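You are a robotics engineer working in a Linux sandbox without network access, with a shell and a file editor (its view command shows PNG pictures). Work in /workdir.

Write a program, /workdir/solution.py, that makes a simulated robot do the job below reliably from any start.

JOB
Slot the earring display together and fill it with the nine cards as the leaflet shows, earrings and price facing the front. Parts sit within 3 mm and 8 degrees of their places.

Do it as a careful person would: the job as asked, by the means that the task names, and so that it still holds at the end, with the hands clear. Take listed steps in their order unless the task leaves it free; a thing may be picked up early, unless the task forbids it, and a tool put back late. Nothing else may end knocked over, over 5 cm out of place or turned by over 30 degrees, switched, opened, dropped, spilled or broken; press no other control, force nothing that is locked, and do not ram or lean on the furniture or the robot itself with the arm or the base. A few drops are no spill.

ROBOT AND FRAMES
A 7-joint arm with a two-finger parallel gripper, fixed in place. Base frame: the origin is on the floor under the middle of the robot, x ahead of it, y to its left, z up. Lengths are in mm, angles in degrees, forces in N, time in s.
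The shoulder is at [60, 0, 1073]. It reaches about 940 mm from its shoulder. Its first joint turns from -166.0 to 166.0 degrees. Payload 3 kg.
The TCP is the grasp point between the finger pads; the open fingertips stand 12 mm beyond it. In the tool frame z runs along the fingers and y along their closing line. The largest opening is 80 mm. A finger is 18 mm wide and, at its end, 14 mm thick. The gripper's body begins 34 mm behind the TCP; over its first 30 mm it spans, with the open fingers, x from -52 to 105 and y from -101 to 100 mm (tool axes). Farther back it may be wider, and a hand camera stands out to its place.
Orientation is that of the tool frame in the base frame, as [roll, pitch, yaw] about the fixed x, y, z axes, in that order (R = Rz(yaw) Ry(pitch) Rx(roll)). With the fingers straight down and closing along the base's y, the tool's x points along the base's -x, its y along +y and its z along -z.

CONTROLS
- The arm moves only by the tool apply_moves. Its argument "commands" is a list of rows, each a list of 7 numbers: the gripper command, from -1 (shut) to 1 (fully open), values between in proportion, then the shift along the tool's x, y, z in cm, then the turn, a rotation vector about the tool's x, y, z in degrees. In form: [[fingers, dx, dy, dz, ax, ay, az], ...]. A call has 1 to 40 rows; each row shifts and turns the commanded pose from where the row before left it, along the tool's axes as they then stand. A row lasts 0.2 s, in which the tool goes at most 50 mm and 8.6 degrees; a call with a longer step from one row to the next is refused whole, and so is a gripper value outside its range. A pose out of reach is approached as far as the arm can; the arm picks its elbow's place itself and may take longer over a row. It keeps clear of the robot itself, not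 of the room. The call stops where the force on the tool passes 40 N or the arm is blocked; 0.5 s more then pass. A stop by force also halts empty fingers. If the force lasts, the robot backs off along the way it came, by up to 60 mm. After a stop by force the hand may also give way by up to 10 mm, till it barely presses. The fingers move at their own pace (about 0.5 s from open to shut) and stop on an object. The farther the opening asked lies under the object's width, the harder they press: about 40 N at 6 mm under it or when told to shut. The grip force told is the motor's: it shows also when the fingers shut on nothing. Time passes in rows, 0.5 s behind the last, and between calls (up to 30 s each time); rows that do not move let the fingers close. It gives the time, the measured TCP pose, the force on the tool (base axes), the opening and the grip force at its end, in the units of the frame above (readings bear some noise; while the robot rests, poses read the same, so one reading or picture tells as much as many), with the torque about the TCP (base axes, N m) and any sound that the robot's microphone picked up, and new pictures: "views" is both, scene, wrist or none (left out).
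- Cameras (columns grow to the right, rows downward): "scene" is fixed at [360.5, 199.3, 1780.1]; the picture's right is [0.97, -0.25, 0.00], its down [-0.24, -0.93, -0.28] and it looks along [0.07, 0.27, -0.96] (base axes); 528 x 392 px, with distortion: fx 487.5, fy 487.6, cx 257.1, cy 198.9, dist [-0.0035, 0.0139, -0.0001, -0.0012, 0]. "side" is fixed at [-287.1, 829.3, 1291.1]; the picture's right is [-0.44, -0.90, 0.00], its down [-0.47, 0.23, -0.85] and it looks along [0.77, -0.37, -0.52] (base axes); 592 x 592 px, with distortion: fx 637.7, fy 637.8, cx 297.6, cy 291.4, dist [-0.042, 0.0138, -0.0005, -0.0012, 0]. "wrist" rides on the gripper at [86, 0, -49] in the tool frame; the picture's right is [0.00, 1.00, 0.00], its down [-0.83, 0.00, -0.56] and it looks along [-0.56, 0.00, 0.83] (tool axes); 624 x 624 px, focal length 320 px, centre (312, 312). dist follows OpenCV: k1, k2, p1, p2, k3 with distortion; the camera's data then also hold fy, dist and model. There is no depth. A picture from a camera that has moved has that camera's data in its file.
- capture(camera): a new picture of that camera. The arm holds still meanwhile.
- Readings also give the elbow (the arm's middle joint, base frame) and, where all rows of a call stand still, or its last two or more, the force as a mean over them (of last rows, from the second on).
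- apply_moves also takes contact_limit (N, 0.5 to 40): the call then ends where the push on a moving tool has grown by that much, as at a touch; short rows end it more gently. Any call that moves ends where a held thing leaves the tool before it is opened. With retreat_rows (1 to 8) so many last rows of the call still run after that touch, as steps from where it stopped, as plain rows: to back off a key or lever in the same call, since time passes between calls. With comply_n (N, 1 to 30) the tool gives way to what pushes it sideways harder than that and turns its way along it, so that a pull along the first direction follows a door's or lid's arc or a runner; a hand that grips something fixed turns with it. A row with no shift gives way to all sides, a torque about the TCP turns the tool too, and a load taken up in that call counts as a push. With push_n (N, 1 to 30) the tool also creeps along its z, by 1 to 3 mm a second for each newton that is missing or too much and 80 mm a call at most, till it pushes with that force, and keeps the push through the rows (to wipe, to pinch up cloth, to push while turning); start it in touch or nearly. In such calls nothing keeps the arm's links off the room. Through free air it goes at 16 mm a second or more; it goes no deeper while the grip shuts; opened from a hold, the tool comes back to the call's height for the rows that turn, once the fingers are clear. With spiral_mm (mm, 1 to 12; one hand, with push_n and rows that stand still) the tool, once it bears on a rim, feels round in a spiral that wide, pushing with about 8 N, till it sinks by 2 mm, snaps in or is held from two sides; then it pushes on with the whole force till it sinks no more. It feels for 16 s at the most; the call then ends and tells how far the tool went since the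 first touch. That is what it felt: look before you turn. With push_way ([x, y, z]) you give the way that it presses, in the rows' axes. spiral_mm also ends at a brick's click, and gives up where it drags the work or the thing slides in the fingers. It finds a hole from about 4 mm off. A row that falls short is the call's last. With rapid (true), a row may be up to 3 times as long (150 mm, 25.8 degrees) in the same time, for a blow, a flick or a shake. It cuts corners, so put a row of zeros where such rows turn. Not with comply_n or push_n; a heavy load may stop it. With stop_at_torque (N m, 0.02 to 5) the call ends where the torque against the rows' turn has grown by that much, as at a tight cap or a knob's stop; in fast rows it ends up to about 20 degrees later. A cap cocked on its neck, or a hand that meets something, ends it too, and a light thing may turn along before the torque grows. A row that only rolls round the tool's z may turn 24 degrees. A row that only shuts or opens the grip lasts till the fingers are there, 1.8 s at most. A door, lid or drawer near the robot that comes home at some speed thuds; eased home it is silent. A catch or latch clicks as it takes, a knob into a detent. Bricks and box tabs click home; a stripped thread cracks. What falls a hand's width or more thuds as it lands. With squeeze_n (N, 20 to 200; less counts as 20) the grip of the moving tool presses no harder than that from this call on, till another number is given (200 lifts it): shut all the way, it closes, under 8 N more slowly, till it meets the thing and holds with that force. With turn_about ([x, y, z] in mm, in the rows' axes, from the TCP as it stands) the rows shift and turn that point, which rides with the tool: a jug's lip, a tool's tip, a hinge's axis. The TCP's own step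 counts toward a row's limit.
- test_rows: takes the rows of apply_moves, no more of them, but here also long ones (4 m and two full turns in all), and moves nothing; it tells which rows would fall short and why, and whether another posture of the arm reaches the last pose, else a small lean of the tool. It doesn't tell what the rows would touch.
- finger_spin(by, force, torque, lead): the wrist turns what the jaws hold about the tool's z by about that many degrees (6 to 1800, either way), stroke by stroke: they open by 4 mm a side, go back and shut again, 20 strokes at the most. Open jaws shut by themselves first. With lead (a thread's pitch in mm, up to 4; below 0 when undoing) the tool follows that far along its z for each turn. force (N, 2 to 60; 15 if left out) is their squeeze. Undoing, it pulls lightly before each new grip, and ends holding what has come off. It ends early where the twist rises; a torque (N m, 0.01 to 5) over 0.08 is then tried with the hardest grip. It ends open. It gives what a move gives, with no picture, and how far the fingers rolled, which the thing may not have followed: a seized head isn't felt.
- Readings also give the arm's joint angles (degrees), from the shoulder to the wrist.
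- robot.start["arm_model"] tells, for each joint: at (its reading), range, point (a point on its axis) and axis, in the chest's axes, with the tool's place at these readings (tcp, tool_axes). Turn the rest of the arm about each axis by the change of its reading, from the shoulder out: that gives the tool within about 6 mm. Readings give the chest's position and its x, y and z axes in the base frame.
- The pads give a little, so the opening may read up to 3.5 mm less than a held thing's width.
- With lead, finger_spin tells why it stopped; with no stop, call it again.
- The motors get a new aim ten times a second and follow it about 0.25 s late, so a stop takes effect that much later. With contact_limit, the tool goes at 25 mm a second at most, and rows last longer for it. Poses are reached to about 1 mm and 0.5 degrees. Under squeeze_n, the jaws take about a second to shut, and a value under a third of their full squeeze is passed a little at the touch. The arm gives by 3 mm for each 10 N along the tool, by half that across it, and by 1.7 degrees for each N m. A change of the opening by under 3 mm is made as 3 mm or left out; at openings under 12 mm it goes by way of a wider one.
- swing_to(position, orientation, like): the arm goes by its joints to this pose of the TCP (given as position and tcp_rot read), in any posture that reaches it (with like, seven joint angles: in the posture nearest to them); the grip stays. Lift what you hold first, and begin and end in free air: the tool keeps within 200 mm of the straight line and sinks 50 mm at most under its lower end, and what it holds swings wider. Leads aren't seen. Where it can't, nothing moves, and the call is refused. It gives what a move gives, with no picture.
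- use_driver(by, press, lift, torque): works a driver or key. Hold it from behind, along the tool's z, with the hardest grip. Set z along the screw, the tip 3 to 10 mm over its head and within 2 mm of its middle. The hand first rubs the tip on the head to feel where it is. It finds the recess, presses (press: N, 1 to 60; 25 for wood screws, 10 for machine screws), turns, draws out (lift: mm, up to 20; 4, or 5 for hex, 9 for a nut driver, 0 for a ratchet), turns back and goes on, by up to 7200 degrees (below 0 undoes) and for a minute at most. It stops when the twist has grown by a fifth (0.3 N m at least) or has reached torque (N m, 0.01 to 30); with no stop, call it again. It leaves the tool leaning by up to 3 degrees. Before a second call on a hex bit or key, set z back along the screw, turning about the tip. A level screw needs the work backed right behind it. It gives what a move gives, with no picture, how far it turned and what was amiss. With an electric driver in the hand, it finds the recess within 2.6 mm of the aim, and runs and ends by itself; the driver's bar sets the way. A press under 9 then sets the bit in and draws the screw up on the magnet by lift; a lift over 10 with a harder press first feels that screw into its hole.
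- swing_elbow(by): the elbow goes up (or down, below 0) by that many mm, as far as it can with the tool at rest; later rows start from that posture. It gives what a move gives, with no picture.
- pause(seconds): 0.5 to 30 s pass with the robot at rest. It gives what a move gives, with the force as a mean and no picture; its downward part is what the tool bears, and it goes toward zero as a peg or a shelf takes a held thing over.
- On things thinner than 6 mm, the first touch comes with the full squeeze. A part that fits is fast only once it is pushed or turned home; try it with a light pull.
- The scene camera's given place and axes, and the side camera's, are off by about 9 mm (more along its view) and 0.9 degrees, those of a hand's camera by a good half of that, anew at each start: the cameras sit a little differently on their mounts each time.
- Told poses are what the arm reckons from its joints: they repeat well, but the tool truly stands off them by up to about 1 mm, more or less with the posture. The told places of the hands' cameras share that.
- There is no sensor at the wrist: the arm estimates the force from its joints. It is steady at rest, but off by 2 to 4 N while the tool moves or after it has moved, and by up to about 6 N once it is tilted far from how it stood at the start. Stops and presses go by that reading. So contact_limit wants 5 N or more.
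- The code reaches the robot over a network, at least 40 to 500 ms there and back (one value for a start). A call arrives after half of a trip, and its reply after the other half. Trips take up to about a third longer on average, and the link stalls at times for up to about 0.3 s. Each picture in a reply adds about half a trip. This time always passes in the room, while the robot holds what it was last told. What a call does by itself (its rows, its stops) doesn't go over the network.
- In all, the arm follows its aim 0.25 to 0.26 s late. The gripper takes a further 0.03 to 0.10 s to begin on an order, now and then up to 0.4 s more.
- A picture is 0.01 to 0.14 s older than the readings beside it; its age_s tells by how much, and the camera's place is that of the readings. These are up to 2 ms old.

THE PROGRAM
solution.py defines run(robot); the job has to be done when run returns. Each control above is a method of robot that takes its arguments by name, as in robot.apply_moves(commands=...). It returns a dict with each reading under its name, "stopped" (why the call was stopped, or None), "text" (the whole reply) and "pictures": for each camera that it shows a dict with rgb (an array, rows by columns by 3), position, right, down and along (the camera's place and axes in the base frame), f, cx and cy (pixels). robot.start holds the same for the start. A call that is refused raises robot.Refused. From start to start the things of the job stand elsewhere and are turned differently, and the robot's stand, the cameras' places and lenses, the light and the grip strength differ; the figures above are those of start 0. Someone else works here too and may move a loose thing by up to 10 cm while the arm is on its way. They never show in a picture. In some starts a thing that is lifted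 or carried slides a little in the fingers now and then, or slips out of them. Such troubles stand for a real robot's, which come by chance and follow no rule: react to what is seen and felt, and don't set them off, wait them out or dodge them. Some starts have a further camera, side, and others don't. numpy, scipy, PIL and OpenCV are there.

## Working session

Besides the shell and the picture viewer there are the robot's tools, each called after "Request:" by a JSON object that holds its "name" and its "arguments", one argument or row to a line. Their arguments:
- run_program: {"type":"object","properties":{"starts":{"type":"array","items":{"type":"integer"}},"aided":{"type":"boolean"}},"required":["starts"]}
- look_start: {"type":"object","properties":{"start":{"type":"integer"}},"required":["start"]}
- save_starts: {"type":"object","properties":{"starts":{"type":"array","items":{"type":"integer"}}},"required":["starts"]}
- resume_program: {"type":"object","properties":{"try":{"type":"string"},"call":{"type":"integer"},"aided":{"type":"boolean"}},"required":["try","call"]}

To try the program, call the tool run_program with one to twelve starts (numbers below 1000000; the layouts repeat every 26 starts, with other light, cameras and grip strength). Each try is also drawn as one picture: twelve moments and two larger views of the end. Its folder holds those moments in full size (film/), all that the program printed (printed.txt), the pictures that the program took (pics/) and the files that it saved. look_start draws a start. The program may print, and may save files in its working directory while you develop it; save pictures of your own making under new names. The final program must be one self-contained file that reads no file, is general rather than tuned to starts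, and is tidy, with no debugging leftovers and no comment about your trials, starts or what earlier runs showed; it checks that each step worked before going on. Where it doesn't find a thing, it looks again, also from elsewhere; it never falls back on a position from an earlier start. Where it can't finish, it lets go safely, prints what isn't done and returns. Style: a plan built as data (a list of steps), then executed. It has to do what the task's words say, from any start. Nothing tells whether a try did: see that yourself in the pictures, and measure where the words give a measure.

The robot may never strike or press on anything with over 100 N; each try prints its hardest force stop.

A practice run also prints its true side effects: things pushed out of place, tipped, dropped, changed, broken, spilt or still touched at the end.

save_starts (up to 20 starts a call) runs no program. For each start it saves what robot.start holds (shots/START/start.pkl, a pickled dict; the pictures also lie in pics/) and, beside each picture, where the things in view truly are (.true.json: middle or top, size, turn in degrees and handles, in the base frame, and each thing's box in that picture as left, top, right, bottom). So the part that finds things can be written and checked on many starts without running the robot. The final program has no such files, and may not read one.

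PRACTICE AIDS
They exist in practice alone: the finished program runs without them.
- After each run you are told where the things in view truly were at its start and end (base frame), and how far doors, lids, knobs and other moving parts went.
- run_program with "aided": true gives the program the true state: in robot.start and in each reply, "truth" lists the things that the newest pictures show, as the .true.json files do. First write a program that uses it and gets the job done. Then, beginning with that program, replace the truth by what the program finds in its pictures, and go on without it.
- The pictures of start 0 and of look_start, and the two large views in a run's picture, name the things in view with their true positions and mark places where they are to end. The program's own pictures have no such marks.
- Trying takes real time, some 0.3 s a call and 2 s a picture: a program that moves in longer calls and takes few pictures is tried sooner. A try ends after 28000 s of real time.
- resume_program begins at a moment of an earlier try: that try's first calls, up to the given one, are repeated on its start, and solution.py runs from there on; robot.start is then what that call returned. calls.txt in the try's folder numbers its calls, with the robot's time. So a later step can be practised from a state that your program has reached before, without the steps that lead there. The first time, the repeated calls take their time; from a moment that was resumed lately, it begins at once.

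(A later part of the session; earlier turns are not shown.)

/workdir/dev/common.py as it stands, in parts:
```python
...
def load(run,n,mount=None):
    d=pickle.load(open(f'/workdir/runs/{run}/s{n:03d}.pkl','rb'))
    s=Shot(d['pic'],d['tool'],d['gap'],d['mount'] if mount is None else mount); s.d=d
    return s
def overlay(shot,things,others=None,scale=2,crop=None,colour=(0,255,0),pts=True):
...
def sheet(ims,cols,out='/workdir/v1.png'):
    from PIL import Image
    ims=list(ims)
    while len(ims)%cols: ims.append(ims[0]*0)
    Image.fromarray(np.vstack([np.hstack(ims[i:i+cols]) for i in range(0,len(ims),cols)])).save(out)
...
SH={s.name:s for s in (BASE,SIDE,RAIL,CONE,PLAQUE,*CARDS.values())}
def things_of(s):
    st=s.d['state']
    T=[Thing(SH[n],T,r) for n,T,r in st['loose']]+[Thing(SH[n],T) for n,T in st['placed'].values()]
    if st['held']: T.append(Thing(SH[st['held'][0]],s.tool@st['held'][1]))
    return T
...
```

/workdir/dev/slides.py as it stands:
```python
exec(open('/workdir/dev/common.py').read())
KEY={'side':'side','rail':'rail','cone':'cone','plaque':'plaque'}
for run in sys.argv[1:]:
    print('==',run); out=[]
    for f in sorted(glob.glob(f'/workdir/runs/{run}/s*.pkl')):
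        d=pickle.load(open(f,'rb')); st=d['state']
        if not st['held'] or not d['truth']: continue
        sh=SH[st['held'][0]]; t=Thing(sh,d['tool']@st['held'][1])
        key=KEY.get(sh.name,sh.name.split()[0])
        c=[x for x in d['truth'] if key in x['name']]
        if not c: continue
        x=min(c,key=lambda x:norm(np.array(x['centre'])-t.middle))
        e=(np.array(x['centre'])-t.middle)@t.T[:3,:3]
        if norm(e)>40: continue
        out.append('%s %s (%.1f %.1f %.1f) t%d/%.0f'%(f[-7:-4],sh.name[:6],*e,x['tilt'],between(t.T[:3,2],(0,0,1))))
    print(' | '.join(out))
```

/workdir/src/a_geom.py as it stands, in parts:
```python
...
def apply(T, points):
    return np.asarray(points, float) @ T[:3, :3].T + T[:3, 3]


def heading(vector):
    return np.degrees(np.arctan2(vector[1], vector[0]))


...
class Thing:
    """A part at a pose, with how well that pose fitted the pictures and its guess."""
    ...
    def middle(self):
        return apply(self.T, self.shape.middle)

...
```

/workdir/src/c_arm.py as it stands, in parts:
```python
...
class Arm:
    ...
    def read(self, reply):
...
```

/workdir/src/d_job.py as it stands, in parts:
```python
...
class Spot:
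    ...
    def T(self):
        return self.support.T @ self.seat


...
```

```bash
cd /workdir && ./lg.sh 017_start29 "front rail"; echo; ./lg.sh 017_start30 "teal card of the front row"; echo; ./lg.sh 017_start30 "teal card of the top row"; echo;  ./lg.sh 017_start29 "black card of the front row" | cut -c1-3500
```

```text
[s24 c99] == front rail grasp (0.0 -0.0 16.0) 0.06 [s26 c103] look (-272.3 -89.7 0.2) (-0.2 -0.1 -0.0) 0.96 grip 21.40 (0.8 0.5 0.2) [s27 c111] in hand (0.0 0.4 -0.4) (-1.1 0.0 0.0) 0.84 0.84 [s28 c113] in hand (0.1 0.8 -1.7) (-0.5 -0.0 0.1) 0.80 0.80 track (-0.7 0.0 0.1) (0.0 -0.1 0.0) 0.98 in (-0.2 -0.5 -1.7) (0.1 -0.1 0.0) [s29 c125] look (0.3 -26.1 25.2) (-0.0 -0.2 0.0) 0.99 check 0.44 179.98 0.99 grasp (0.0 -0.0 16.0) 0.19 [s31 c129] look (0.2 -25.8 25.0) (-0.1 0.1 -0.0) 0.98 grip 21.40 (0.2 0.8 -0.1) [s32 c138] in hand (0.2 0.2 0.0) (-1.1 0.0 -0.1) 0.79 0.79 [s33 c140] in hand (0.1 0.5 -0.8) (-0.5 0.0 0.1) 0.80 0.81 track (-0.2 0.2 -0.1) (-0.0 -0.1 0.0) 0.99 in (-0.2 -0.1 -0.6) (0.2 0.1 0.0) [s34 c152] look (0.2 -26.6 25.2) (0.1 -0.2 -0.2) 1.00 check 0.32 179.79 1.00 grasp (0.0 -0.0 16.0) 0.24 [s36 c156] look (0.3 -26.7 25.0) (-0.1 0.1 0.0) 0.99 grip 21.40 (-0.1 -0.1 0.3) [s37 c162] in hand (0.1 0.2 0.1) (-0.8 0.1 0.0) 0.79 0.79 [s38 c164] in hand (-0.1 0.5 -0.9) (-0.3 -0.0 0.1) 0.78 0.78 track (0.2 0.1 0.2) (0.0 -0.1 -0.0) 0.99 in (-0.3 0.6 5.1) (0.2 0.0 -0.0) track (-0.1 -0.1 -0.0) (0.0 -0.1 0.0) 1.00 in (0.3 0.8 10.0) (0.7 -0.1 -0.0) track (0.0 0.2 0.0) (0.0 -0.1 -0.0) 0.96 in (-0.1 -0.2 3.4) (-0.1 -0.3 0.1) track (0.2 0.0 -0.0) (0.0 -0.1 0.0) 0.99 in (0.6 -0.1 -0.7) (0.0 -0.1 0.1) [s42 c195] look (0.3 -26.2 25.3) (0.0 -0.2 -0.0) 0.99 check 0.48 179.99 0.99 grasp (0.0 -0.0 16.0) 0.15 [s44 c199] look (-0.0 -26.4 25.4) (-0.3 0.1 -0.0) 0.98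 grip 21.40 (-0.1 -0.2 -0.4) [s45 c205] in hand (0.2 0.1 -0.4) (-1.0 0.0 -0.3) 0.82 0.83 [s46 c207] in hand (0.1 0.1 0.2) (0.2 0.1 0.1) 0.80 0.82 track (-0.3 0.0 0.1) (-0.0 -0.1 0.0) 0.99 in (-0.1 0.4 0.2) (-0.0 -0.2 -0.0) [s47 c216] look (-0.1 -26.4 25.3) (0.0 -0.2 -0.0) 0.99 check 0.33 0.19 0.99
Not done: black card of the middle row, pink card of the top row, teal card of the top row, black card of the top row

[s58 c245] == teal card of the front row grasp (0.0 -0.0 72.0) 1.94 [s60 c249] look (274.5 -4.6 -0.1) (3.3 -0.0 -0.3) 0.99 grip 0.60 (-0.0 -0.2 0.1) [s61 c255] in hand (-0.1 0.2 0.0) (0.9 0.1 -0.1) 0.97 0.97 [s62 c257] in hand (-0.2 0.6 0.3) (0.2 0.2 0.4) 0.94 0.91 track (-0.3 0.0 0.2) (0.0 0.0 0.0) 1.00 support (-0.2 -0.0 0.2) (0.0 0.0 -0.0) 1.00 in (0.2 0.8 8.5) (0.0 -0.1 -0.1) track (0.0 0.0 0.3) (0.0 0.0 -0.0) 1.00 support (0.1 -0.0 0.2) (0.0 0.0 0.0) 1.00 in (0.8 0.7 9.3) (0.1 -0.2 0.2) track (0.0 0.2 0.2) (0.0 0.0 -0.0) 1.00 support (-0.2 0.0 -0.1) (-0.0 0.0 0.0) 1.00 in (-0.4 1.0 7.7) (-0.2 0.3 0.1) track (0.0 -0.1 0.2) (0.0 0.0 -0.0) 1.00 support (-0.1 -0.3 0.0) (0.0 0.0 0.0) 1.00 in (0.2 0.5 8.1) (-0.2 0.2 0.1) track (0.0 0.1 0.1) (0.0 0.0 0.0) 1.00 support (0.3 0.0 -0.0) (-0.0 0.0 0.0) 1.00 in (-0.7 0.5 8.4) (-0.2 0.2 0.0) track (0.0 -0.1 0.1) (0.0 0.0 -0.0) 1.00 support (0.0 0.1 -0.0) (-0.0 0.0 0.0) 1.00 in (-0.2 0.2 8.2) (-0.2 0.2 0.1) track (0.0 -0.1 0.2) (0.0 0.0 0.0) 1.00 support (0.1 -0.2 0.0) (-0.0 0.0 -0.2) 1.00 in (0.7 1.0 -0.9) (0.2 -0.2 -0.3) [s69 c311] look (-0.3 -26.3 34.3) (-4.4 0.0 -0.0) 1.00 check 1.43 4.45 1.00
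All is in place.

[s96 c449] == teal card of the top row grasp (0.0 -0.0 72.0) 4.12 [s98 c454] look (274.5 96.2 -0.5) (1.8 -0.0 -0.1) 0.99 grip 0.60 (0.4 -0.1 -0.6) [s99 c460] in hand (-0.3 1.3 0.5) (1.4 0.2 0.8) 0.96 0.91 [s100 c462] in hand (-0.4 0.1 1.0) (-0.2 0.3 0.1) 0.97 0.96 track (0.3 -0.2 0.2) (0.0 0.0 0.0) 0.99 support (-0.1 0.0 0.1) (-0.0 -0.0 -0.0) 0.99 in (0.0 0.1 8.3) (0.0 0.5 0.1) track (0.1 0.2 0.3) (-0.0 0.0 -0.0) 0.99 support (0.4 0.0 0.1) (-0.0 -0.0 0.0) 1.00 in (1.0 0.8 10.2) (0.0 -0.4 -0.3) track (-0.2 0.1 0.2) (-0.0 0.0 0.0) 0.99 support (0.1 -0.0 0.0) (-0.0 0.0 0.0) 0.97 in (0.1 0.0 7.9) (0.1 0.2 -0.1) track (-0.1 -0.0 0.2) (-0.0 0.0 0.0) 1.00 support (-0.1 0.0 -0.0) (-0.0 0.0 -0.0) 1.00 in (-0.4 0.9 8.6) (0.2 0.4 0.1) track (0.0 -0.2 0.3) (-0.0 0.0 -0.0) 1.00 support (0.1 0.0 0.1) (-0.0 -0.0 -0.0) 0.99 in (0.3 0.8 8.1) (-0.0 0.3 0.2) track (-0.1 0.5 0.3) (-0.0 0.0 -0.0) 1.00 support (0.1 -0.0 -0.0) (-0.0 0.0 -0.0) 0.98 in (0.6 0.4 9.2) (0.3 -0.0 -0.2) track (0.0 -0.4 0.3) (-0.0 0.0 -0.0) 1.00 support (0.0 -0.0 0.0) (-0.0 -0.0 0.0) 1.00 in (-0.4 0.4 7.8) (-0.1 -0.1 -0.0) track (0.2 0.1 0.3) (-0.0 0.0 0.0) 0.99 support (-0.1 -0.0 0.0) (-0.0 -0.0 0.0) 0.99 in (-0.0 0.9 8.8) (-0.0 0.2 0.3) track (-0.2 -0.0 0.2) (-0.0 0.0 0.0) 0.99 support (0.1 0.1 -0.1) (-0.0 -0.0 -0.0) 0.98 in (-0.4 0.9 8.8) (0.4 -0.0 0.4) track (0.1 0.0 0.3) (-0.0 0.0 -0.0) 1.00 support (0.1 -0.0 0.0) (-0.0 0.0 -0.0) 0.99 in (-0.3 0.6 8.6) (-0.1 0.3 -0.1) track (-0.2 0.3 0.2) (-0.0 0.0 0.0) 1.00 support (0.1 -0.0 -0.1) (-0.0 0.0 0.0) 0.97 in (-0.0 1.0 9.2) (0.1 -0.2 -0.2) [s110 c548] MISHAP the teal card does not go in [s111 c550] in hand (0.4 -0.8 0.0) (-0.3 -0.3 -0.8) 0.94 0.94 track (0.1 0.1 -0.1) (0.0 0.0 0.0) 0.99 in (0.3 1.0 11.7) (-0.1 0.0 -0.1) track (-0.1 0.0 -0.2) (0.0 0.0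 0.1) 0.99 in (0.1 0.3 11.5) (-0.1 0.0 -0.1) track (-0.1 -0.3 0.0) (0.0 0.0 -0.0) 1.00    reply: stopped in row 2: it sank and bears again, or is held from two sides; the commanded pose is now the measured one [] gap 0.60 F (-0.5 0.9 0.9) in (-1.0 -2.7 -1.9) (0.3 0.0 0.3) track (0.2 -0.4 0.2) (0.0 -0.0 -0.0) 1.00 grasp (0.0 -0.0 72.0) 4.80 [s117 c590] look (273.6 95.7 -0.5) (0.6 -0.0 -0.2) 0.99 grip 0.80 (-0.3 -0.2 -0.0) [s118 c596] in hand (0.1 -0.5 1.3) (0.0 -0.1 -0.3) 0.85 0.89 [s119 c598] in hand (-0.2 -0.1 -5.3) (-0.1 0.1 -0.5) 0.86 0.88 track (-0.2 0.3 0.3) (-0.0 0.0 -0.1) 1.00 support (-0.1 -0.0 0.1) (-0.0 0.0 0.0) 0.98 in (-0.4 0.6 -0.8) (0.1 0.0 0.1) [s120 c610] look (70.1 53.6 97.9) (4.0 -0.3 -0.0) 0.91 check 2.30 4.02 0.91
All is in place.

[s110 c489] == black card of the front row grasp (0.0 -0.0 72.0) 5.91 [s112 c493] look (350.0 -4.9 -0.0) (0.0 -0.1 -0.3) 0.94 grip 0.80 (-0.2 -0.3 -0.5) [s113 c499] in hand (2.7 0.5 0.7) (-0.2 -1.3 0.1) 0.61 0.79 [s114 c501] in hand (0.1 0.1 -2.5) (0.1 -0.1 -0.4) 0.75 0.75 track (-0.2 -0.4 0.2) (0.0 -0.1 -0.0) 1.00 support (0.4 -0.4 0.0) (0.0 0.0 0.2) 1.00 in (0.2 1.0 5.7) (0.2 -0.4 -0.0) track (-0.1 0.0 0.3) (0.0 -0.1 -0.0) 1.00 support (0.1 0.3 -0.2) (-0.0 -0.0 -0.2) 0.98 in (-0.5 1.4 7.4) (0.3 0.4 0.3) track (0.1 -0.0 0.3) (-0.0 -0.1 0.0) 1.00 support (-0.0 0.0 -0.0) (-0.0 -0.0 0.0) 1.00 in (-0.1 0.5 7.0) (0.1 -0.1 0.2) track (0.3 0.2 0.1) (0.0 -0.1 -0.0) 1.00 support (0.6 -0.8 -0.1) (-0.0 0.0 -0.0) 1.00 in (0.3 0.8 7.2) (-0.0 0.2 -0.3) track (-0.3 -0.2 0.3) (0.0 -0.1 0.0) 1.00 support (0.2 0.2 -0.1) (-0.0 -0.0 -0.1) 1.00 in (0.3 0.8 6.8) (0.2 -0.4 -0.2) track (0.1 0.1 0.1) (0.0 -0.1 0.0) 1.00 support (0.2 0.1 -0.2) (-0.0 -0.0 0.2) 1.00 in (0.4 0.5 7.1) (-0.2 -0.4 -0.1) track (0.1 -0.0 0.3) (-0.0 -0.1 0.0) 1.00 support (-0.0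 0.3 -0.0) (-0.0 -0.0 0.0) 1.00 in (0.4 0.8 7.0) (-0.0 -0.3 -0.2) track (0.1 0.1 0.3) (0.0 -0.1 0.0) 1.00 support (-0.1 -0.7 0.1) (-0.0 0.0 -0.1) 1.00 in (0.0 0.7 6.8) (-0.0 -0.3 0.4) track (-0.1 -0.0 0.2) (0.0 -0.1 -0.0) 1.00 support (-0.2 0.0 -0.1) (-0.0 -0.0 -0.0) 1.00 in (-0.4 1.4 7.1) (0.4 -0.1 -0.0) track (0.1 0.2 0.3) (0.0 -0.1 0.0) 1.00 support (0.3 -0.0 0.1) (-0.0 -0.0 -0.0) 1.00 in (2.1 0.6 6.3) (0.2 -0.6 -0.1) track (-0.0 -0.3 0.3) (-0.0 -0.1 -0.0) 1.00 support (-0.1 -0.2 -0.1) (-0.0 -0.0 0.0) 1.00 in (0.6 1.4 7.0) (0.2 -0.4 -0.1) [s124 c585] MISHAP the black card does not go in [s125 c587] in hand (0.2 0.3 0.6) (-0.0 -0.1 0.3) 0.80 0.80 track (0.7 -0.0 0.1) (0.0 0.0 0.0) 0.00 in (-0.1 1.3 12.4) (0.0 -0.0 -0.1) track (1.0 0.0 0.0) (0.0 0.0 0.0) 0.00 in (-0.7 0.1 12.4) (-0.2 0.6 0.0) track (0.9 0.0 0.1) (0.0 0.0 0.0) 1.00 in (1.3 -4.6 5.2) (1.1 -1.0 0.1) track (0.2 0.0 -0.1) (0.0 0.0 0.0) 0.38 in (-1.0 -2.3 4.5) (0.1 -1.4 -0.8) track (0.1 0.0 -0.1) (0.0 0.0 0.1) 0.38 in (-7.0 -3.8 0.9) (0.0 -0.9 -0.7) track (-0.8 0.2 0.4) (0.1 0.0 -0.0) 1.00 grasp (0.0 -0.0 72.0) 5.47 [s134 c641] look (350.3 44.1 0.1) (0.2 -0.1 -0.4) 0.94 grip 0.80 (0.5 0.2 0.2) [s135 c647] in hand (0.1 0.1 -1.8) (-0.1 -0.1 -0.1) 0.91 0.91 [s136 c649] in hand (-0.2 -0.4 3.6) (-0.1 0.1 -1.0) 0.84 0.84 track (-0.3 -0.0 0.2) (0.0 -0.1 0.0) 1.00 support (0.1 0.2 0.1) (-0.0 0.0 0.0) 1.00 in (0.4 -0.0 8.4) (-0.1 -0.2 0.0) track (0.1 -0.3 0.2) (0.0 -0.1 0.0) 1.00 support (0.0 -0.5 0.0) (-0.0 0.0 0.1) 1.00 in (-0.1 0.9 10.9) (0.0 -0.1 0.1) track (0.1 0.3 0.2) (0.0 -0.1 0.0) 1.00 support (0.2 0.1 0.2) (-0.0 -0.0 0.0) 1.00 in (-0.1 1.0 6.9) (-0.1 -0.3 0.0) track (0.0 -0.3 0.2) (-0.0 -0.1 0.0) 0.99 support (-0.0 0.0 -0.0) (-0.0 0.0 0.0) 1.00 in (0.2 1.0 7.4) (-0.2 0.0 -0.0) track (0.1 0.4 0.2) (0.0 -0.1 -0.0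) 1.00 support (-0.1 -0.0 0.0) (-0.0 0.0 0.0) 1.00 in (-0.2 0.9 7.9) (0.1 -0.2 -0.0) track (-0.1 -0.2 0.2) (0.0 -0.1 0.0) 1.00 support (0.2 0.0 -0.1) (0.0 0.0 0.0) 1.00 in (0.3 1.6 8.9) (0.4 -0.1 -0.1) track (0.2 0.1 0.2) (0.0 -0.1 0.0) 1.00 support (-0.1 0.2 0.0) (0.0 0.0 0.1) 1.00 in (0.2 1.6 8.3) (0.0 0.2 0.3) track (-0.3 -0.2 0.3) (0.0 -0.1 0.0) 1.00 support (-0.1 -0.0 0.1) (-0.0 0.0 -0.1) 1.00 in (-0.5 1.1 8.9) (0.1 0.6 -0.0) track (0.0 0.0 0.1) (0.0 -0.1 -0.0) 1.00 support (0.1 0.1 -0.1) (-0.0 0.0 0.0) 1.00 in (0.8 1.2 8.7) (0.0 -0.3 -0.1) track (0.1 0.2 0.2) (-0.0 -0.1 0.0) 1.00 support (-0.1 0.2 0.0) (-0.0 0.0 0.0) 1.00 in (-0.5 1.5 8.9)
Not done: black card of the middle row, pink card of the top row, teal card of the top row, black card of the top row
```

```bash
cd /workdir && python3 dev/slides.py 017_start30 | fold -w 200; cat runs/017_start30/*.txt | head -0; ls runs/017_start30 | grep -v pkl
```

```text
== 017_start30
011 side (0.3 -0.5 -0.3) t0/0 | 012 side (-0.2 -0.8 -0.5) t0/0 | 016 side (0.2 -0.1 -0.5) t0/0 | 017 side (0.2 0.1 0.1) t0/0 | 021 rail (0.5 -0.1 -0.6) t0/0 | 022 rail (0.1 -0.5 -0.1) t0/0 | 026 rail 
(0.7 0.3 -1.4) t0/0 | 027 rail (0.5 -1.2 -0.4) t0/0 | 031 rail (0.3 0.1 -0.4) t0/1 | 032 rail (0.1 -0.7 -1.9) t1/0 | 036 rail (-0.1 -0.5 -0.5) t0/0 | 037 rail (0.2 -0.9 -1.1) t0/0 | 041 cone (-0.5 -1.
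2 0.3) t0/0 | 042 cone (-0.0 -1.3 -1.0) t0/0 | 051 plaque (0.0 -1.2 -0.3) t1/2 | 052 plaque (-0.0 0.0 -4.3) t2/0 | 056 pink c (-0.3 -1.5 -0.5) t5/5 | 057 pink c (0.5 -2.8 0.2) t0/0 | 061 teal c (0.2 -
2.1 0.0) t4/5 | 062 teal c (0.5 -2.7 -0.2) t0/0 | 063 teal c (-0.6 -1.9 -0.4) t0/0 | 064 teal c (0.2 -1.7 -0.0) t1/0 | 065 teal c (-0.1 -1.9 0.0) t0/0 | 066 teal c (-0.3 -2.1 -0.3) t1/0 | 067 teal c (
0.4 -2.2 -0.5) t1/0 | 068 teal c (0.2 -2.6 -0.3) t1/0 | 072 black  (0.3 -1.9 -0.3) t6/6 | 073 black  (0.2 -3.0 -2.6) t0/0 | 077 pink c (-0.1 -1.5 -0.2) t5/5 | 078 pink c (-0.2 -3.4 -0.9) t1/1 | 082 te
al c (-0.5 -2.0 -0.7) t6/6 | 083 teal c (0.2 -2.9 -0.5) t1/1 | 084 teal c (0.2 -2.6 0.5) t1/1 | 085 teal c (-0.1 -2.7 0.0) t0/0 | 089 black  (0.3 -2.5 0.0) t5/5 | 090 black  (-0.1 -2.2 0.7) t1/1 | 094
 pink c (0.1 -2.0 -0.7) t5/5 | 095 pink c (0.4 -1.9 -0.7) t0/0 | 099 teal c (0.9 -2.2 -0.2) t5/6 | 100 teal c (0.4 -2.0 -0.9) t1/0 | 101 teal c (-0.4 -1.8 -1.4) t1/0 | 102 teal c (-0.5 -1.3 -0.5) t1/1
 | 103 teal c (-0.8 -2.0 -0.8) t0/0 | 104 teal c (-0.2 -1.5 -0.1) t1/0 | 105 teal c (-0.1 -1.3 -0.7) t1/0 | 106 teal c (0.1 -1.2 -0.1) t1/0 | 107 teal c (-0.4 -1.4 0.1) t1/0 | 108 teal c (0.1 -2.0 -0.
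3) t1/0 | 109 teal c (0.3 -1.5 0.1) t1/1 | 110 teal c (-0.3 -1.5 -0.2) t1/0 | 111 teal c (-0.1 -1.8 -0.4) t1/0 | 112 teal c (-0.1 -2.1 0.0) t1/0 | 113 teal c (0.1 -2.4 2.4) t1/0 | 118 teal c (0.3 -1.9
 0.5) t5/5 | 119 teal c (0.6 -2.7 -5.4) t1/0 | 123 black  (-0.1 -1.9 -0.2) t5/5 | 124 black  (0.7 -2.8 -0.1) t0/0
calls.txt
film
film.png
log.txt
pics
printed.txt
replies.txt
solution.py
```

```bash
cd /workdir && awk '$1>="c463" && $1<="c480" && length($1)==4' runs/017_start30/replies.txt | cut -c1-420; grep -n "def insert" -A45 src_v2/d_job.py | head -90
```

```text
c463 t: 734.9 | position: [606.0, 407.8, 956.7] | tcp_rot: [-178.8, 0.1, -46.0] | wrist_force: [0.2, 1.4, -0.9] | ft_torque: [-0.12, 0.0, -0.09] | finger_gap: 0.7 | grasp_force: 34.9 | joint angles: [32.4, 29.1, 5.1, 95.2, -2.7, 54.6, -95.6] | elbow: [246.0, 126.9, 1308.9] | joints allow a turn about the tool's z of: [240.0, -120.0] | chest position: [-0.0, 0.0, 1073.0] | chest axes: [[1.0, 0.0, 0.0], [0.0, 1.0, 0.0]
c464 t: 736.3 | position: [607.6, 407.9, 940.0] | tcp_rot: [-178.5, 0.3, -46.4] | wrist_force: [0.5, 1.2, 0.3] | ft_torque: [-0.17, 0.0, 0.07] | finger_gap: 0.7 | grasp_force: 35.2 | joint angles: [32.1, 30.4, 5.2, 95.8, -2.6, 52.5, -95.5] | elbow: [251.0, 129.0, 1303.9] | joints allow a turn about the tool's z of: [240.0, -140.0] | chest position: [-0.0, 0.0, 1073.0] | chest axes: [[1.0, 0.0, 0.0], [0.0, 1.0, 0.0], 
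c465 t: 737.1 | position: [606.2, 407.5, 940.0] | tcp_rot: [-178.5, 0.3, -46.4] | wrist_force: [1.1, 1.5, -0.1] | ft_torque: [-0.2, 0.07, 0.05] | finger_gap: 0.7 | grasp_force: 34.9 | joint angles: [32.2, 30.2, 5.2, 96.1, -2.6, 52.4, -95.4] | elbow: [251.0, 129.0, 1305.2] | joints allow a turn about the tool's z of: [240.0, -140.0] | chest position: [-0.0, 0.0, 1073.0] | chest axes: [[1.0, 0.0, 0.0], [0.0, 1.0, 0.0],
c466 t: 739.4 | position: [606.9, 407.4, 934.3] | tcp_rot: [-178.6, 0.7, -46.0] | wrist_force: [-1.2, -1.9, -1.7] | ft_torque: [0.03, 0.05, 0.06] | finger_gap: 0.7 | grasp_force: 35.1 | joint angles: [31.7, 30.8, 5.5, 96.1, -2.5, 52.0, -96.0] | elbow: [253.1, 129.0, 1302.1] | joints allow a turn about the tool's z of: [240.0, -140.0] | chest position: [-0.0, 0.0, 1073.0] | chest axes: [[1.0, 0.0, 0.0], [0.0, 1.0, 0.0
c467 t: 740.6 | position: [606.6, 407.8, 950.4] | tcp_rot: [-178.8, 0.2, -46.0] | wrist_force: [-0.9, 0.8, -2.9] | ft_torque: [-0.06, -0.01, -0.1] | finger_gap: 0.7 | grasp_force: 35.0 | joint angles: [31.9, 29.6, 5.5, 95.3, -2.9, 54.0, -95.6] | elbow: [249.1, 126.8, 1306.8] | joints allow a turn about the tool's z of: [240.0, -140.0] | chest position: [-0.0, 0.0, 1073.0] | chest axes: [[1.0, 0.0, 0.0], [0.0, 1.0, 0.
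c469 t: 742.8 | position: [613.8, 407.8, 950.4] | tcp_rot: [-178.9, 0.3, -46.0] | wrist_force: [-0.5, 0.7, -1.3] | ft_torque: [-0.1, -0.03, -0.1] | finger_gap: 0.7 | grasp_force: 35.4 | joint angles: [31.6, 30.7, 5.5, 93.6, -2.9, 54.8, -96.0] | elbow: [253.0, 128.1, 1302.9] | joints allow a turn about the tool's z of: [240.0, -140.0] | chest position: [-0.0, 0.0, 1073.0] | chest axes: [[1.0, 0.0, 0.0], [0.0, 1.0, 0.0
c470 t: 744.0 | position: [613.9, 407.4, 940.6] | tcp_rot: [-178.2, 0.5, -46.0] | wrist_force: [-1.6, 0.0, 0.5] | ft_torque: [0.05, -0.2, 0.02] | finger_gap: 0.7 | grasp_force: 35.0 | joint angles: [31.4, 31.0, 5.6, 94.8, -2.7, 52.6, -96.2] | elbow: [255.0, 128.2, 1301.0] | joints allow a turn about the tool's z of: [240.0, -140.0] | chest position: [-0.0, 0.0, 1073.0] | chest axes: [[1.0, 0.0, 0.0], [0.0, 1.0, 0.0],
c471 t: 744.8 | position: [613.9, 407.3, 940.5] | tcp_rot: [-178.4, 0.0, -46.0] | wrist_force: [-1.0, 0.4, -0.6] | ft_torque: [0.03, -0.14, -0.03] | finger_gap: 0.7 | grasp_force: 35.7 | joint angles: [31.7, 31.1, 5.4, 94.6, -3.2, 52.9, -95.8] | elbow: [255.1, 129.0, 1300.9] | joints allow a turn about the tool's z of: [240.0, -140.0] | chest position: [-0.0, 0.0, 1073.0] | chest axes: [[1.0, 0.0, 0.0], [0.0, 1.0, 0.
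c472 t: 745.7 | position: [614.5, 407.9, 940.5] | tcp_rot: [-178.7, 0.2, -46.0] | wrist_force: [0.1, -0.5, -1.4] | ft_torque: [0.06, -0.01, -0.04] | finger_gap: 0.7 | grasp_force: 35.1 | joint angles: [31.6, 31.4, 5.5, 94.0, -3.1, 53.5, -96.0] | elbow: [256.1, 129.9, 1300.0] | joints allow a turn about the tool's z of: [240.0, -140.0] | chest position: [0.1, 0.0, 1073.0] | chest axes: [[1.0, 0.0, -0.0001], [0.0, 1.0,
c473 t: 746.5 | position: [614.0, 407.5, 939.9] | tcp_rot: [-178.8, 0.3, -46.0] | wrist_force: [-0.9, -0.3, -1.8] | ft_torque: [0.06, -0.1, -0.06] | finger_gap: 0.7 | grasp_force: 35.2 | joint angles: [31.6, 31.4, 5.5, 94.1, -3.1, 53.5, -96.0] | elbow: [256.1, 129.9, 1300.0] | joints allow a turn about the tool's z of: [240.0, -140.0] | chest position: [-0.0, 0.0, 1073.0] | chest axes: [[1.0, 0.0, 0.0], [0.0, 1.0, 0.
c474 t: 747.4 | position: [614.1, 407.5, 940.0] | tcp_rot: [-178.8, 0.3, -46.0] | wrist_force: [-0.9, -0.3, -1.8] | ft_torque: [0.07, -0.11, -0.05] | finger_gap: 0.7 | grasp_force: 34.9 | joint angles: [31.6, 31.4, 5.5, 94.1, -3.1, 53.5, -96.0] | elbow: [256.1, 129.9, 1300.0] | joints allow a turn about the tool's z of: [240.0, -140.0] | chest position: [-0.0, 0.0, 1073.0] | chest axes: [[1.0, 0.0, 0.0], [0.0, 1.0, 0
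c475 t: 749.4 | position: [614.9, 407.8, 936.4] | tcp_rot: [-178.6, -0.2, -46.4] | wrist_force: [0.4, -0.2, 1.0] | ft_torque: [-0.09, 0.06, 0.0] | finger_gap: 0.7 | grasp_force: 35.0 | joint angles: [31.8, 31.7, 5.4, 94.2, -3.6, 52.9, -95.2] | elbow: [256.9, 130.9, 1299.0] | joints allow a turn about the tool's z of: [240.0, -140.0] | chest position: [-0.0, 0.0, 1073.0] | chest axes: [[1.0, 0.0, 0.0], [0.0, 1.0, 0.0]
c476 t: 750.6 | position: [614.1, 407.5, 952.7] | tcp_rot: [-178.6, -0.2, -46.4] | wrist_force: [-0.3, -0.2, -2.2] | ft_torque: [0.03, -0.03, -0.12] | finger_gap: 0.7 | grasp_force: 34.8 | joint angles: [31.6, 30.4, 5.6, 93.8, -3.4, 54.5, -95.3] | elbow: [251.8, 127.9, 1304.1] | joints allow a turn about the tool's z of: [240.0, -140.0] | chest position: [-0.0, 0.0, 1073.0] | chest axes: [[1.0, 0.0, 0.0], [0.0, 1.0, 
c478 t: 752.8 | position: [606.6, 408.1, 951.9] | tcp_rot: [-178.7, 0.5, -45.9] | wrist_force: [0.8, 0.1, -1.4] | ft_torque: [0.0, 0.1, -0.03] | finger_gap: 0.7 | grasp_force: 34.9 | joint angles: [31.4, 29.6, 6.1, 95.2, -2.9, 54.2, -95.8] | elbow: [250.1, 126.0, 1307.0] | joints allow a turn about the tool's z of: [240.0, -140.0] | chest position: [-0.0, 0.0, 1073.0] | chest axes: [[1.0, 0.0, 0.0], [0.0, 1.0, 0.0], 
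c479 t: 754.0 | position: [607.3, 407.2, 941.4] | tcp_rot: [-178.4, 0.3, -46.4] | wrist_force: [-0.6, 1.0, -0.5] | ft_torque: [-0.25, -0.18, 0.09] | finger_gap: 0.7 | grasp_force: 34.9 | joint angles: [31.4, 30.1, 5.9, 96.0, -3.2, 52.4, -95.2] | elbow: [251.1, 127.1, 1305.0] | joints allow a turn about the tool's z of: [240.0, -140.0] | chest position: [-0.0, 0.0, 1073.0] | chest axes: [[1.0, 0.0, 0.0], [0.0, 1.0, 0.
c480 t: 754.9 | position: [607.1, 408.2, 941.6] | tcp_rot: [-178.4, 0.3, -45.8] | wrist_force: [-0.1, 0.6, -1.1] | ft_torque: [-0.13, -0.1, 0.06] | finger_gap: 0.7 | grasp_force: 35.3 | joint angles: [31.4, 30.2, 6.1, 95.9, -3.2, 52.5, -95.6] | elbow: [252.0, 127.2, 1304.9] | joints allow a turn about the tool's z of: [240.0, -140.0] | chest position: [-0.0, 0.0, 1073.0] | chest axes: [[1.0, 0.0, 0.0], [0.0, 1.0, 0.0
```

```bash
cd /workdir && sed -n 460,482p runs/017_start30/calls.txt | cut -c1-250; grep -n "feel\|settle" src_v2/d_job.py
```

```text
460 732.4 s apply_moves
461 732.5 s capture
462 734.9 s apply_moves
463 736.3 s apply_moves
464 737.1 s apply_moves
465 739.4 s apply_moves
466 740.6 s apply_moves
467 740.8 s capture
468 742.8 s apply_moves
469 744.0 s apply_moves
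470 744.8 s apply_moves
471 745.7 s apply_moves
472 746.5 s apply_moves
473 747.4 s apply_moves
474 749.4 s apply_moves
475 750.6 s apply_moves
476 750.8 s capture
477 752.8 s apply_moves
478 754.0 s apply_moves
479 754.9 s apply_moves
480 755.7 s apply_moves
481 756.5 s apply_moves
482 757.4 s apply_moves
379:        arm.settle(clear, np.zeros(3), 0.6)
380:        if not arm.feel(tool):
422:            arm.settle(shift(z=spot.depth + 4) @ aim, held.T[:3, 3])
423:            free = arm.feel(shift(z=-3) @ aim, 12.0, step=2.0)
```

```bash
cd /workdir && cat > dev/miss.py <<'E'
exec(open('/workdir/dev/common.py').read())
run=sys.argv[1]; a,b=map(int,sys.argv[2:4])
for n in range(a,b):
    d=pickle.load(open(f'/workdir/runs/{run}/s{n:03d}.pkl','rb')); st=d['state']
    if not st['held']: continue
    sh=SH[st['held'][0]]; t=Thing(sh,d['tool']@st['held'][1]); R=st['tray'][:3,:3]
    x=min([x for x in d['truth'] if sh.name.split()[0] in x['name']],key=lambda x:norm(np.array(x['centre'])-t.middle))
    r=min([Thing(SH[n_],T) for n_,T in st['placed'].values() if n_=='rail'],key=lambda r:norm(r.middle[:2]-t.middle[:2]-R[:2,0]*((r.middle-t.middle)@R[:,0])*-1))
    y=min([x for x in d['truth'] if 'rail' in x['name']],key=lambda x:norm(np.array(x['centre'])-r.middle))
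    if n==a: print(x,y)
    print(n,'card err',(x['centre']-t.middle)@R,'rail err',(y['centre']-r.middle)@R,'true rel',(np.array(x['centre'])-y['centre'])@R, 'bel rel',(t.middle-r.middle)@R, x.get('turn'),x['tilt'],y.get('turn'),y['tilt'],'%.1f %.1f'%(heading(t.T[:3,0]),heading(r.T[:3,0])))
E
python3 dev/miss.py 017_start30 100 111; python3 dev/miss.py 017_start29 114 125
```

```text
{'name': 'teal display card', 'centre': [605.0, 407.0, 920.0], 'size': [52.0, 5.0, 72.0], 'yaw': -46.0, 'tilt': 1, 'foot_top_z': [884.0, 956.0]} {'name': 'slotted rail', 'centre': [556.0, 458.0, 854.0], 'size': [230.0, 22.0, 20.0], 'yaw': -45.0, 'tilt': 0, 'foot_top_z': [844.0, 864.0]}
100 card err [ 0.4  -2.02 -0.88] rail err [-0.79 -0.77 -0.84] true rel [70.71 -1.25 66.  ] bel rel [69.53 -0.   66.05] None 1 None 0 -45.2 -45.2
101 card err [-0.36 -1.79 -1.43] rail err [ 0.42 -0.62 -0.95] true rel [69.3  -1.29 60.  ] bel rel [70.08 -0.12 60.48] None 1 None 0 -45.0 -45.2
102 card err [-0.47 -1.34 -0.49] rail err [-0.09 -0.83 -1.09] true rel [74.94  4.39 62.  ] bel rel [75.32  4.91 61.4 ] None 1 None 0 -45.4 -45.1
103 card err [-0.77 -2.   -0.79] rail err [ 0.   -0.9  -1.11] true rel [69.3  -1.28 60.  ] bel rel [70.07 -0.19 59.68] None 0 None 0 -45.2 -45.1
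104 card err [-0.21 -1.5  -0.09] rail err [ 0.15 -0.91 -1.11] true rel [68.59 -0.58 61.  ] bel rel [68.95  0.01 59.98] None 1 None 0 -45.0 -45.1
105 card err [-0.09 -1.29 -0.69] rail err [ 0.02 -0.67 -1.2 ] true rel [71.42 -0.57 60.  ] bel rel [71.53  0.04 59.49] None 1 None 0 -45.4 -45.1
106 card err [ 0.13 -1.15 -0.09] rail err [ 0.01 -1.21 -1.18] true rel [70.71  0.13 62.  ] bel rel [70.59  0.08 60.92] None 1 None 0 -45.3 -45.1
107 card err [-0.41 -1.35  0.11] rail err [-0.05 -0.82 -1.18] true rel [69.3  -1.28 61.  ] bel rel [69.66 -0.74 59.71] None 1 None 0 -45.2 -45.1
108 card err [ 0.13 -1.98 -0.29] rail err [-0.19 -0.88 -1.22] true rel [67.18 -0.59 62.  ] bel rel [66.86  0.52 61.07] None 1 None 0 -44.8 -45.1
109 card err [ 0.28 -1.53  0.11] rail err [-0.07 -0.93 -1.15] true rel [72.83 -0.6  62.  ] bel rel [72.48 -0.   60.74] None 1 None 0 -44.8 -45.1
110 card err [-0.3  -1.5  -0.19] rail err [-0.28 -0.93 -1.19] true rel [65.76 -0.59 62.  ] bel rel [65.78 -0.03 61.  ] None 1 None 0 -45.2 -45.1
{'name': 'black display card', 'centre': [515.0, 456.0, 862.0], 'size': [52.0, 5.0, 72.0], 'yaw': -45.0, 'tilt': 1, 'foot_top_z': [825.0, 898.0]} {'name': 'slotted rail', 'centre': [464.0, 507.0, 794.0], 'size': [230.0, 22.0, 20.0], 'yaw': -45.0, 'tilt': 0, 'foot_top_z': [784.0, 804.0]}
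114 card err [ 2.97 -0.6  -0.61] rail err [ 0.76 -0.13 -1.53] true rel [72.12 -0.07 68.  ] bel rel [69.91  0.4  67.08] None 1 None 0 -45.2 -45.0
115 card err [ 3.09 -1.07  1.92] rail err [ 0.61  0.6  -1.53] true rel [72.83 -2.19 61.  ] bel rel [70.35 -0.52 57.55] None 2 None 0 -44.7 -44.7
116 card err [ 2.82 -1.35 -0.51] rail err [ 0.67  0.26 -1.35] true rel [77.08  3.47 62.  ] bel rel [74.92  5.08 61.16] None 2 None 0 -44.6 -44.9
117 card err [ 3.   -0.94  0.08] rail err [ 0.58  0.25 -1.31] true rel [72.12 -1.49 61.  ] bel rel [69.7  -0.3  59.61] None 2 None 0 -44.7 -44.9
118 card err [ 3.15 -1.3   0.18] rail err [-0.27  0.83 -1.24] true rel [72.83 -2.17 60.  ] bel rel [69.41 -0.05 58.58] None 3 None 0 -45.2 -45.0
119 card err [ 3.69 -1.77  0.29] rail err [-0.14  0.81 -1.12] true rel [75.66 -2.21 60.  ] bel rel [71.83  0.37 58.59] None 4 None 0 -45.3 -45.1
120 card err [ 3.44 -1.65  0.29] rail err [ 0.22  1.25 -0.93] true rel [73.54 -1.52 60.  ] bel rel [70.32  1.38 58.78] None 3 None 0 -44.9 -44.9
121 card err [ 3.88 -0.86 -0.11] rail err [ 0.14 -0.48 -0.93] true rel [73.54 -1.52 60.  ] bel rel [69.8  -1.14 59.18] None 4 None 0 -45.0 -44.9
122 card err [ 4.29 -1.03  0.48] rail err [ 0.14  0.11 -0.98] true rel [70.71 -1.52 60.  ] bel rel [66.55 -0.38 58.54] None 4 None 0 -44.5 -45.0
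123 card err [ 3.67 -0.8   0.29] rail err [ 0.42  0.12 -0.91] true rel [75.66 -0.81 60.  ] bel rel [72.41  0.11 58.8 ] None 4 None 0 -45.0 -45.0
124 card err [ 4.3  -1.09  0.29] rail err [ 0.08 -0.01 -1.03] true rel [70.71 -1.54 59.  ] bel rel [66.49 -0.47 57.68] None 4 None 0 -44.6 -45.0
```

```bash
cd /workdir && cat > dev/z1.py <<'E'
exec(open('/workdir/dev/common.py').read())
ims=[]
for run,n in (('017_start30',101),('017_start30',32),('017_start29',113),('017_start29',114)):
    s=load(run,n); t=things_of(s)[-1]
    p=t.T[:3,3] if n!=32 else apply(s.d['state']['tray'],(70,-27,45))
    if n==101: p=p-(0,0,12)
    ims.append(overlay(s,[t] if run[-2:]=='29' else [],[],4,(p+(0,0,20*(run[-2:]=='29')),90)))
sheet(ims,2)
E
python3 dev/z1.py
```

```text
(no output)
```

View /workdir/v1.png

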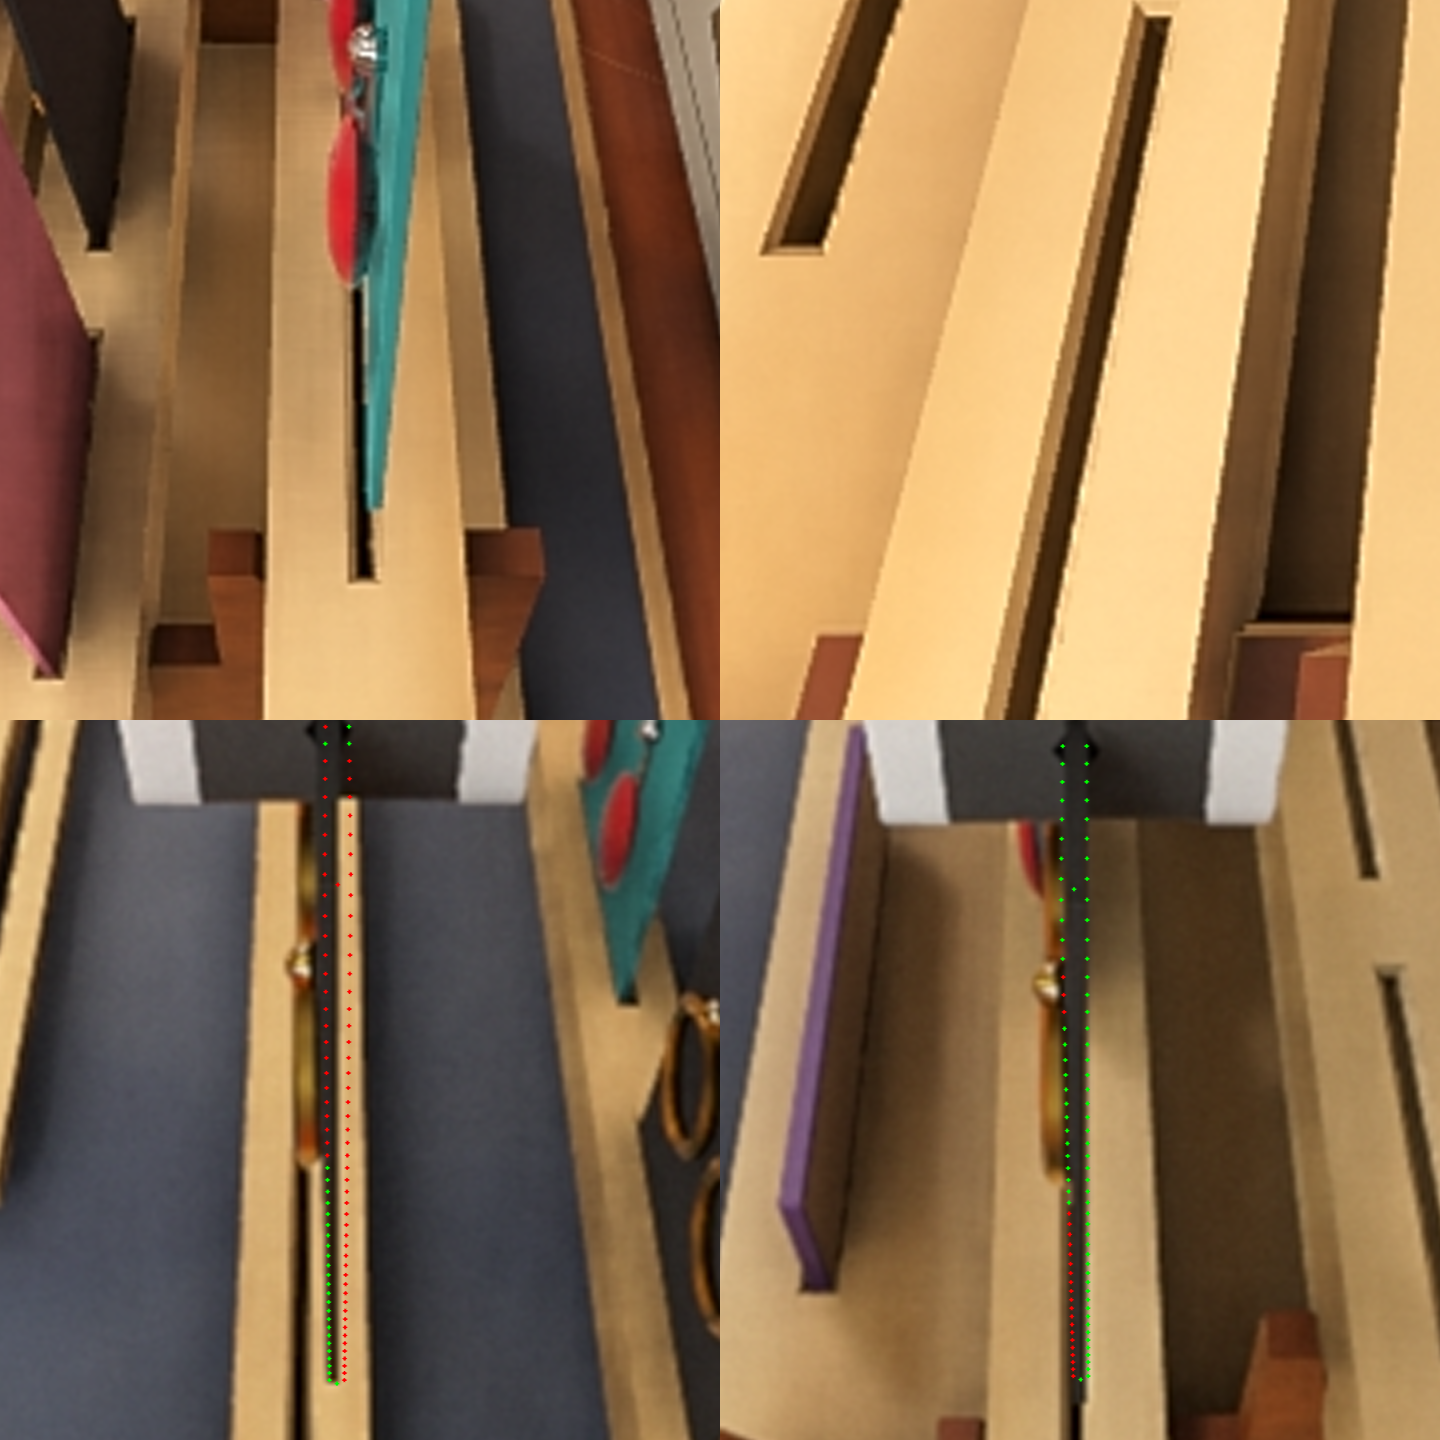

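```bash
cd /workdir && for r in runs/01[0-7]_*; do python3 - $r <<'E'
import sys,re
out=[];cur=None
try: L=open(sys.argv[1]+'/log.txt').read().split('\n')
except: sys.exit()
for l in L:
    t=l.partition('] ')[2]
    if t.startswith('=='):
        cur=[t[3:]] if 'card' in t else None
        if cur: out.append(cur)
    elif cur and t.startswith('in ('):
        v=[float(x) for x in re.findall(r'-?\d+\.\d+',t)]; cur.append(v)
print(sys.argv[1][5:],' '.join('%d[%.1f %.1f]'%(len(c)-1,c[1][0],c[1][1]) if len(c)>1 else '-' for c in out))
E
done; sed -n 405,440p src_v2/d_job.py
```

```text
010_start0 3[0.0 0.0] 3[0.0 0.0] 2[0.0 0.0] 1[0.0 0.0] -
010_start1 
011_start1 1[0.0 0.0] 1[0.0 0.0] 1[0.0 0.0] 6[0.0 0.0] 1[0.0 0.0] 1[0.0 0.0] 2[0.0 0.0] 1[0.0 0.0] 3[0.0 0.0]
011_start11 1[0.0 0.0] 1[0.0 0.0] 1[0.0 0.0] 1[0.0 0.0] 1[0.0 0.0] 1[0.0 0.0] -
011_start2 
011_start3 
012_start0 
012_start11 
013_start10 
013_start11 1[0.0 0.0] 1[0.0 0.0] 7[0.0 0.0] 1[0.0 0.0] 1[0.0 0.0] 1[0.0 0.0] 1[0.0 0.0] 1[0.0 0.0] 1[0.0 0.0]
013_start17 1[0.0 0.0] 1[0.0 0.0] 4[0.0 0.0] 1[0.0 0.0] 2[0.0 0.0] 12[0.0 0.0] 1[0.0 0.0] 14[0.0 0.0]
013_start2 1[0.0 0.0] 1[0.0 0.0] 1[0.0 0.0] 1[0.0 0.0] 1[0.0 0.0] 1[0.0 0.0] 1[0.0 0.0] 1[0.0 0.0] 2[0.0 0.0]
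013_start22 
013_start3 
017_start29 1[-0.3 0.2] 1[-0.8 -0.4] 31[0.2 1.0] 1[-0.3 -0.1] 2[-0.1 -0.7] -
017_start30 1[-0.3 0.2] 7[0.2 0.8] 1[-1.4 0.2] 1[0.2 -0.4] 3[0.4 0.6] 1[-0.2 0.2] 1[0.1 0.4] 15[0.0 0.1] 1[-0.1 0.4]
017_start34 
017_start36 
017_start43 1[-0.4 0.6] 1[-0.5 -0.0] 46[0.4 0.6]
017_start48 
        """Sets the held part down at one of the spots and lets go. Gives it as it stands."""
        arm, held, shape = self.arm, self.held, self.held.shape
        choice = self.seating(held, held.T, spots)
        if not choice:
            raise Mishap("the hand has no room at the place")
        _, tool, spot = choice
        target = tool @ held.T
        self.travel(shift(z=spot.depth + 12) @ tool)
        shot = arm.shot()
        self.look_in_hand(shot)
        if spot.support:
            support = spot.support
            seen = fit(support, [shot], self.hiders(support), (1.5, 1.5, 0.7, 0.2, 0.2, 0.4), support.T)
            note("support", (inv(support.T) @ seen.T)[:3, 3], rotvec(inv(support.T) @ seen.T), seen.quality)
            target = seen.T @ inv(support.T) @ target
        for dx, dy in ((0, 0), (1.5, 0), (-1.5, 0), (0, 1.2), (0, -1.2), (3, 0), (-3, 0)):
            aim = target @ shift(dx, dy, 0) @ inv(held.T)
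            arm.settle(shift(z=spot.depth + 4) @ aim, held.T[:3, 3])
            free = arm.feel(shift(z=-3) @ aim, 12.0, step=2.0)
            short = (arm.T @ held.T)[2, 3] - target[2, 3]
            off = (inv(target) @ arm.T @ held.T)
            note("in", (dx, dy), free, off[:3, 3], rotvec(off))
            if short < 4 or not spot.depth:
                break
            arm.move(shift(z=spot.depth + 4 - short) @ arm.T, step=10)
        else:
            raise Mishap(f"the {shape.name} does not go in")
        part = Thing(shape, target)
        self.let_go(part)
        return part

    def let_go(self, part):
        arm = self.arm
        arm.grip(part.shape.opening)
        self.held = None
        arm.move(backed_off(arm.T, 22 + part.corners[:, 2].max() - arm.T[2, 3]), step=15)
```

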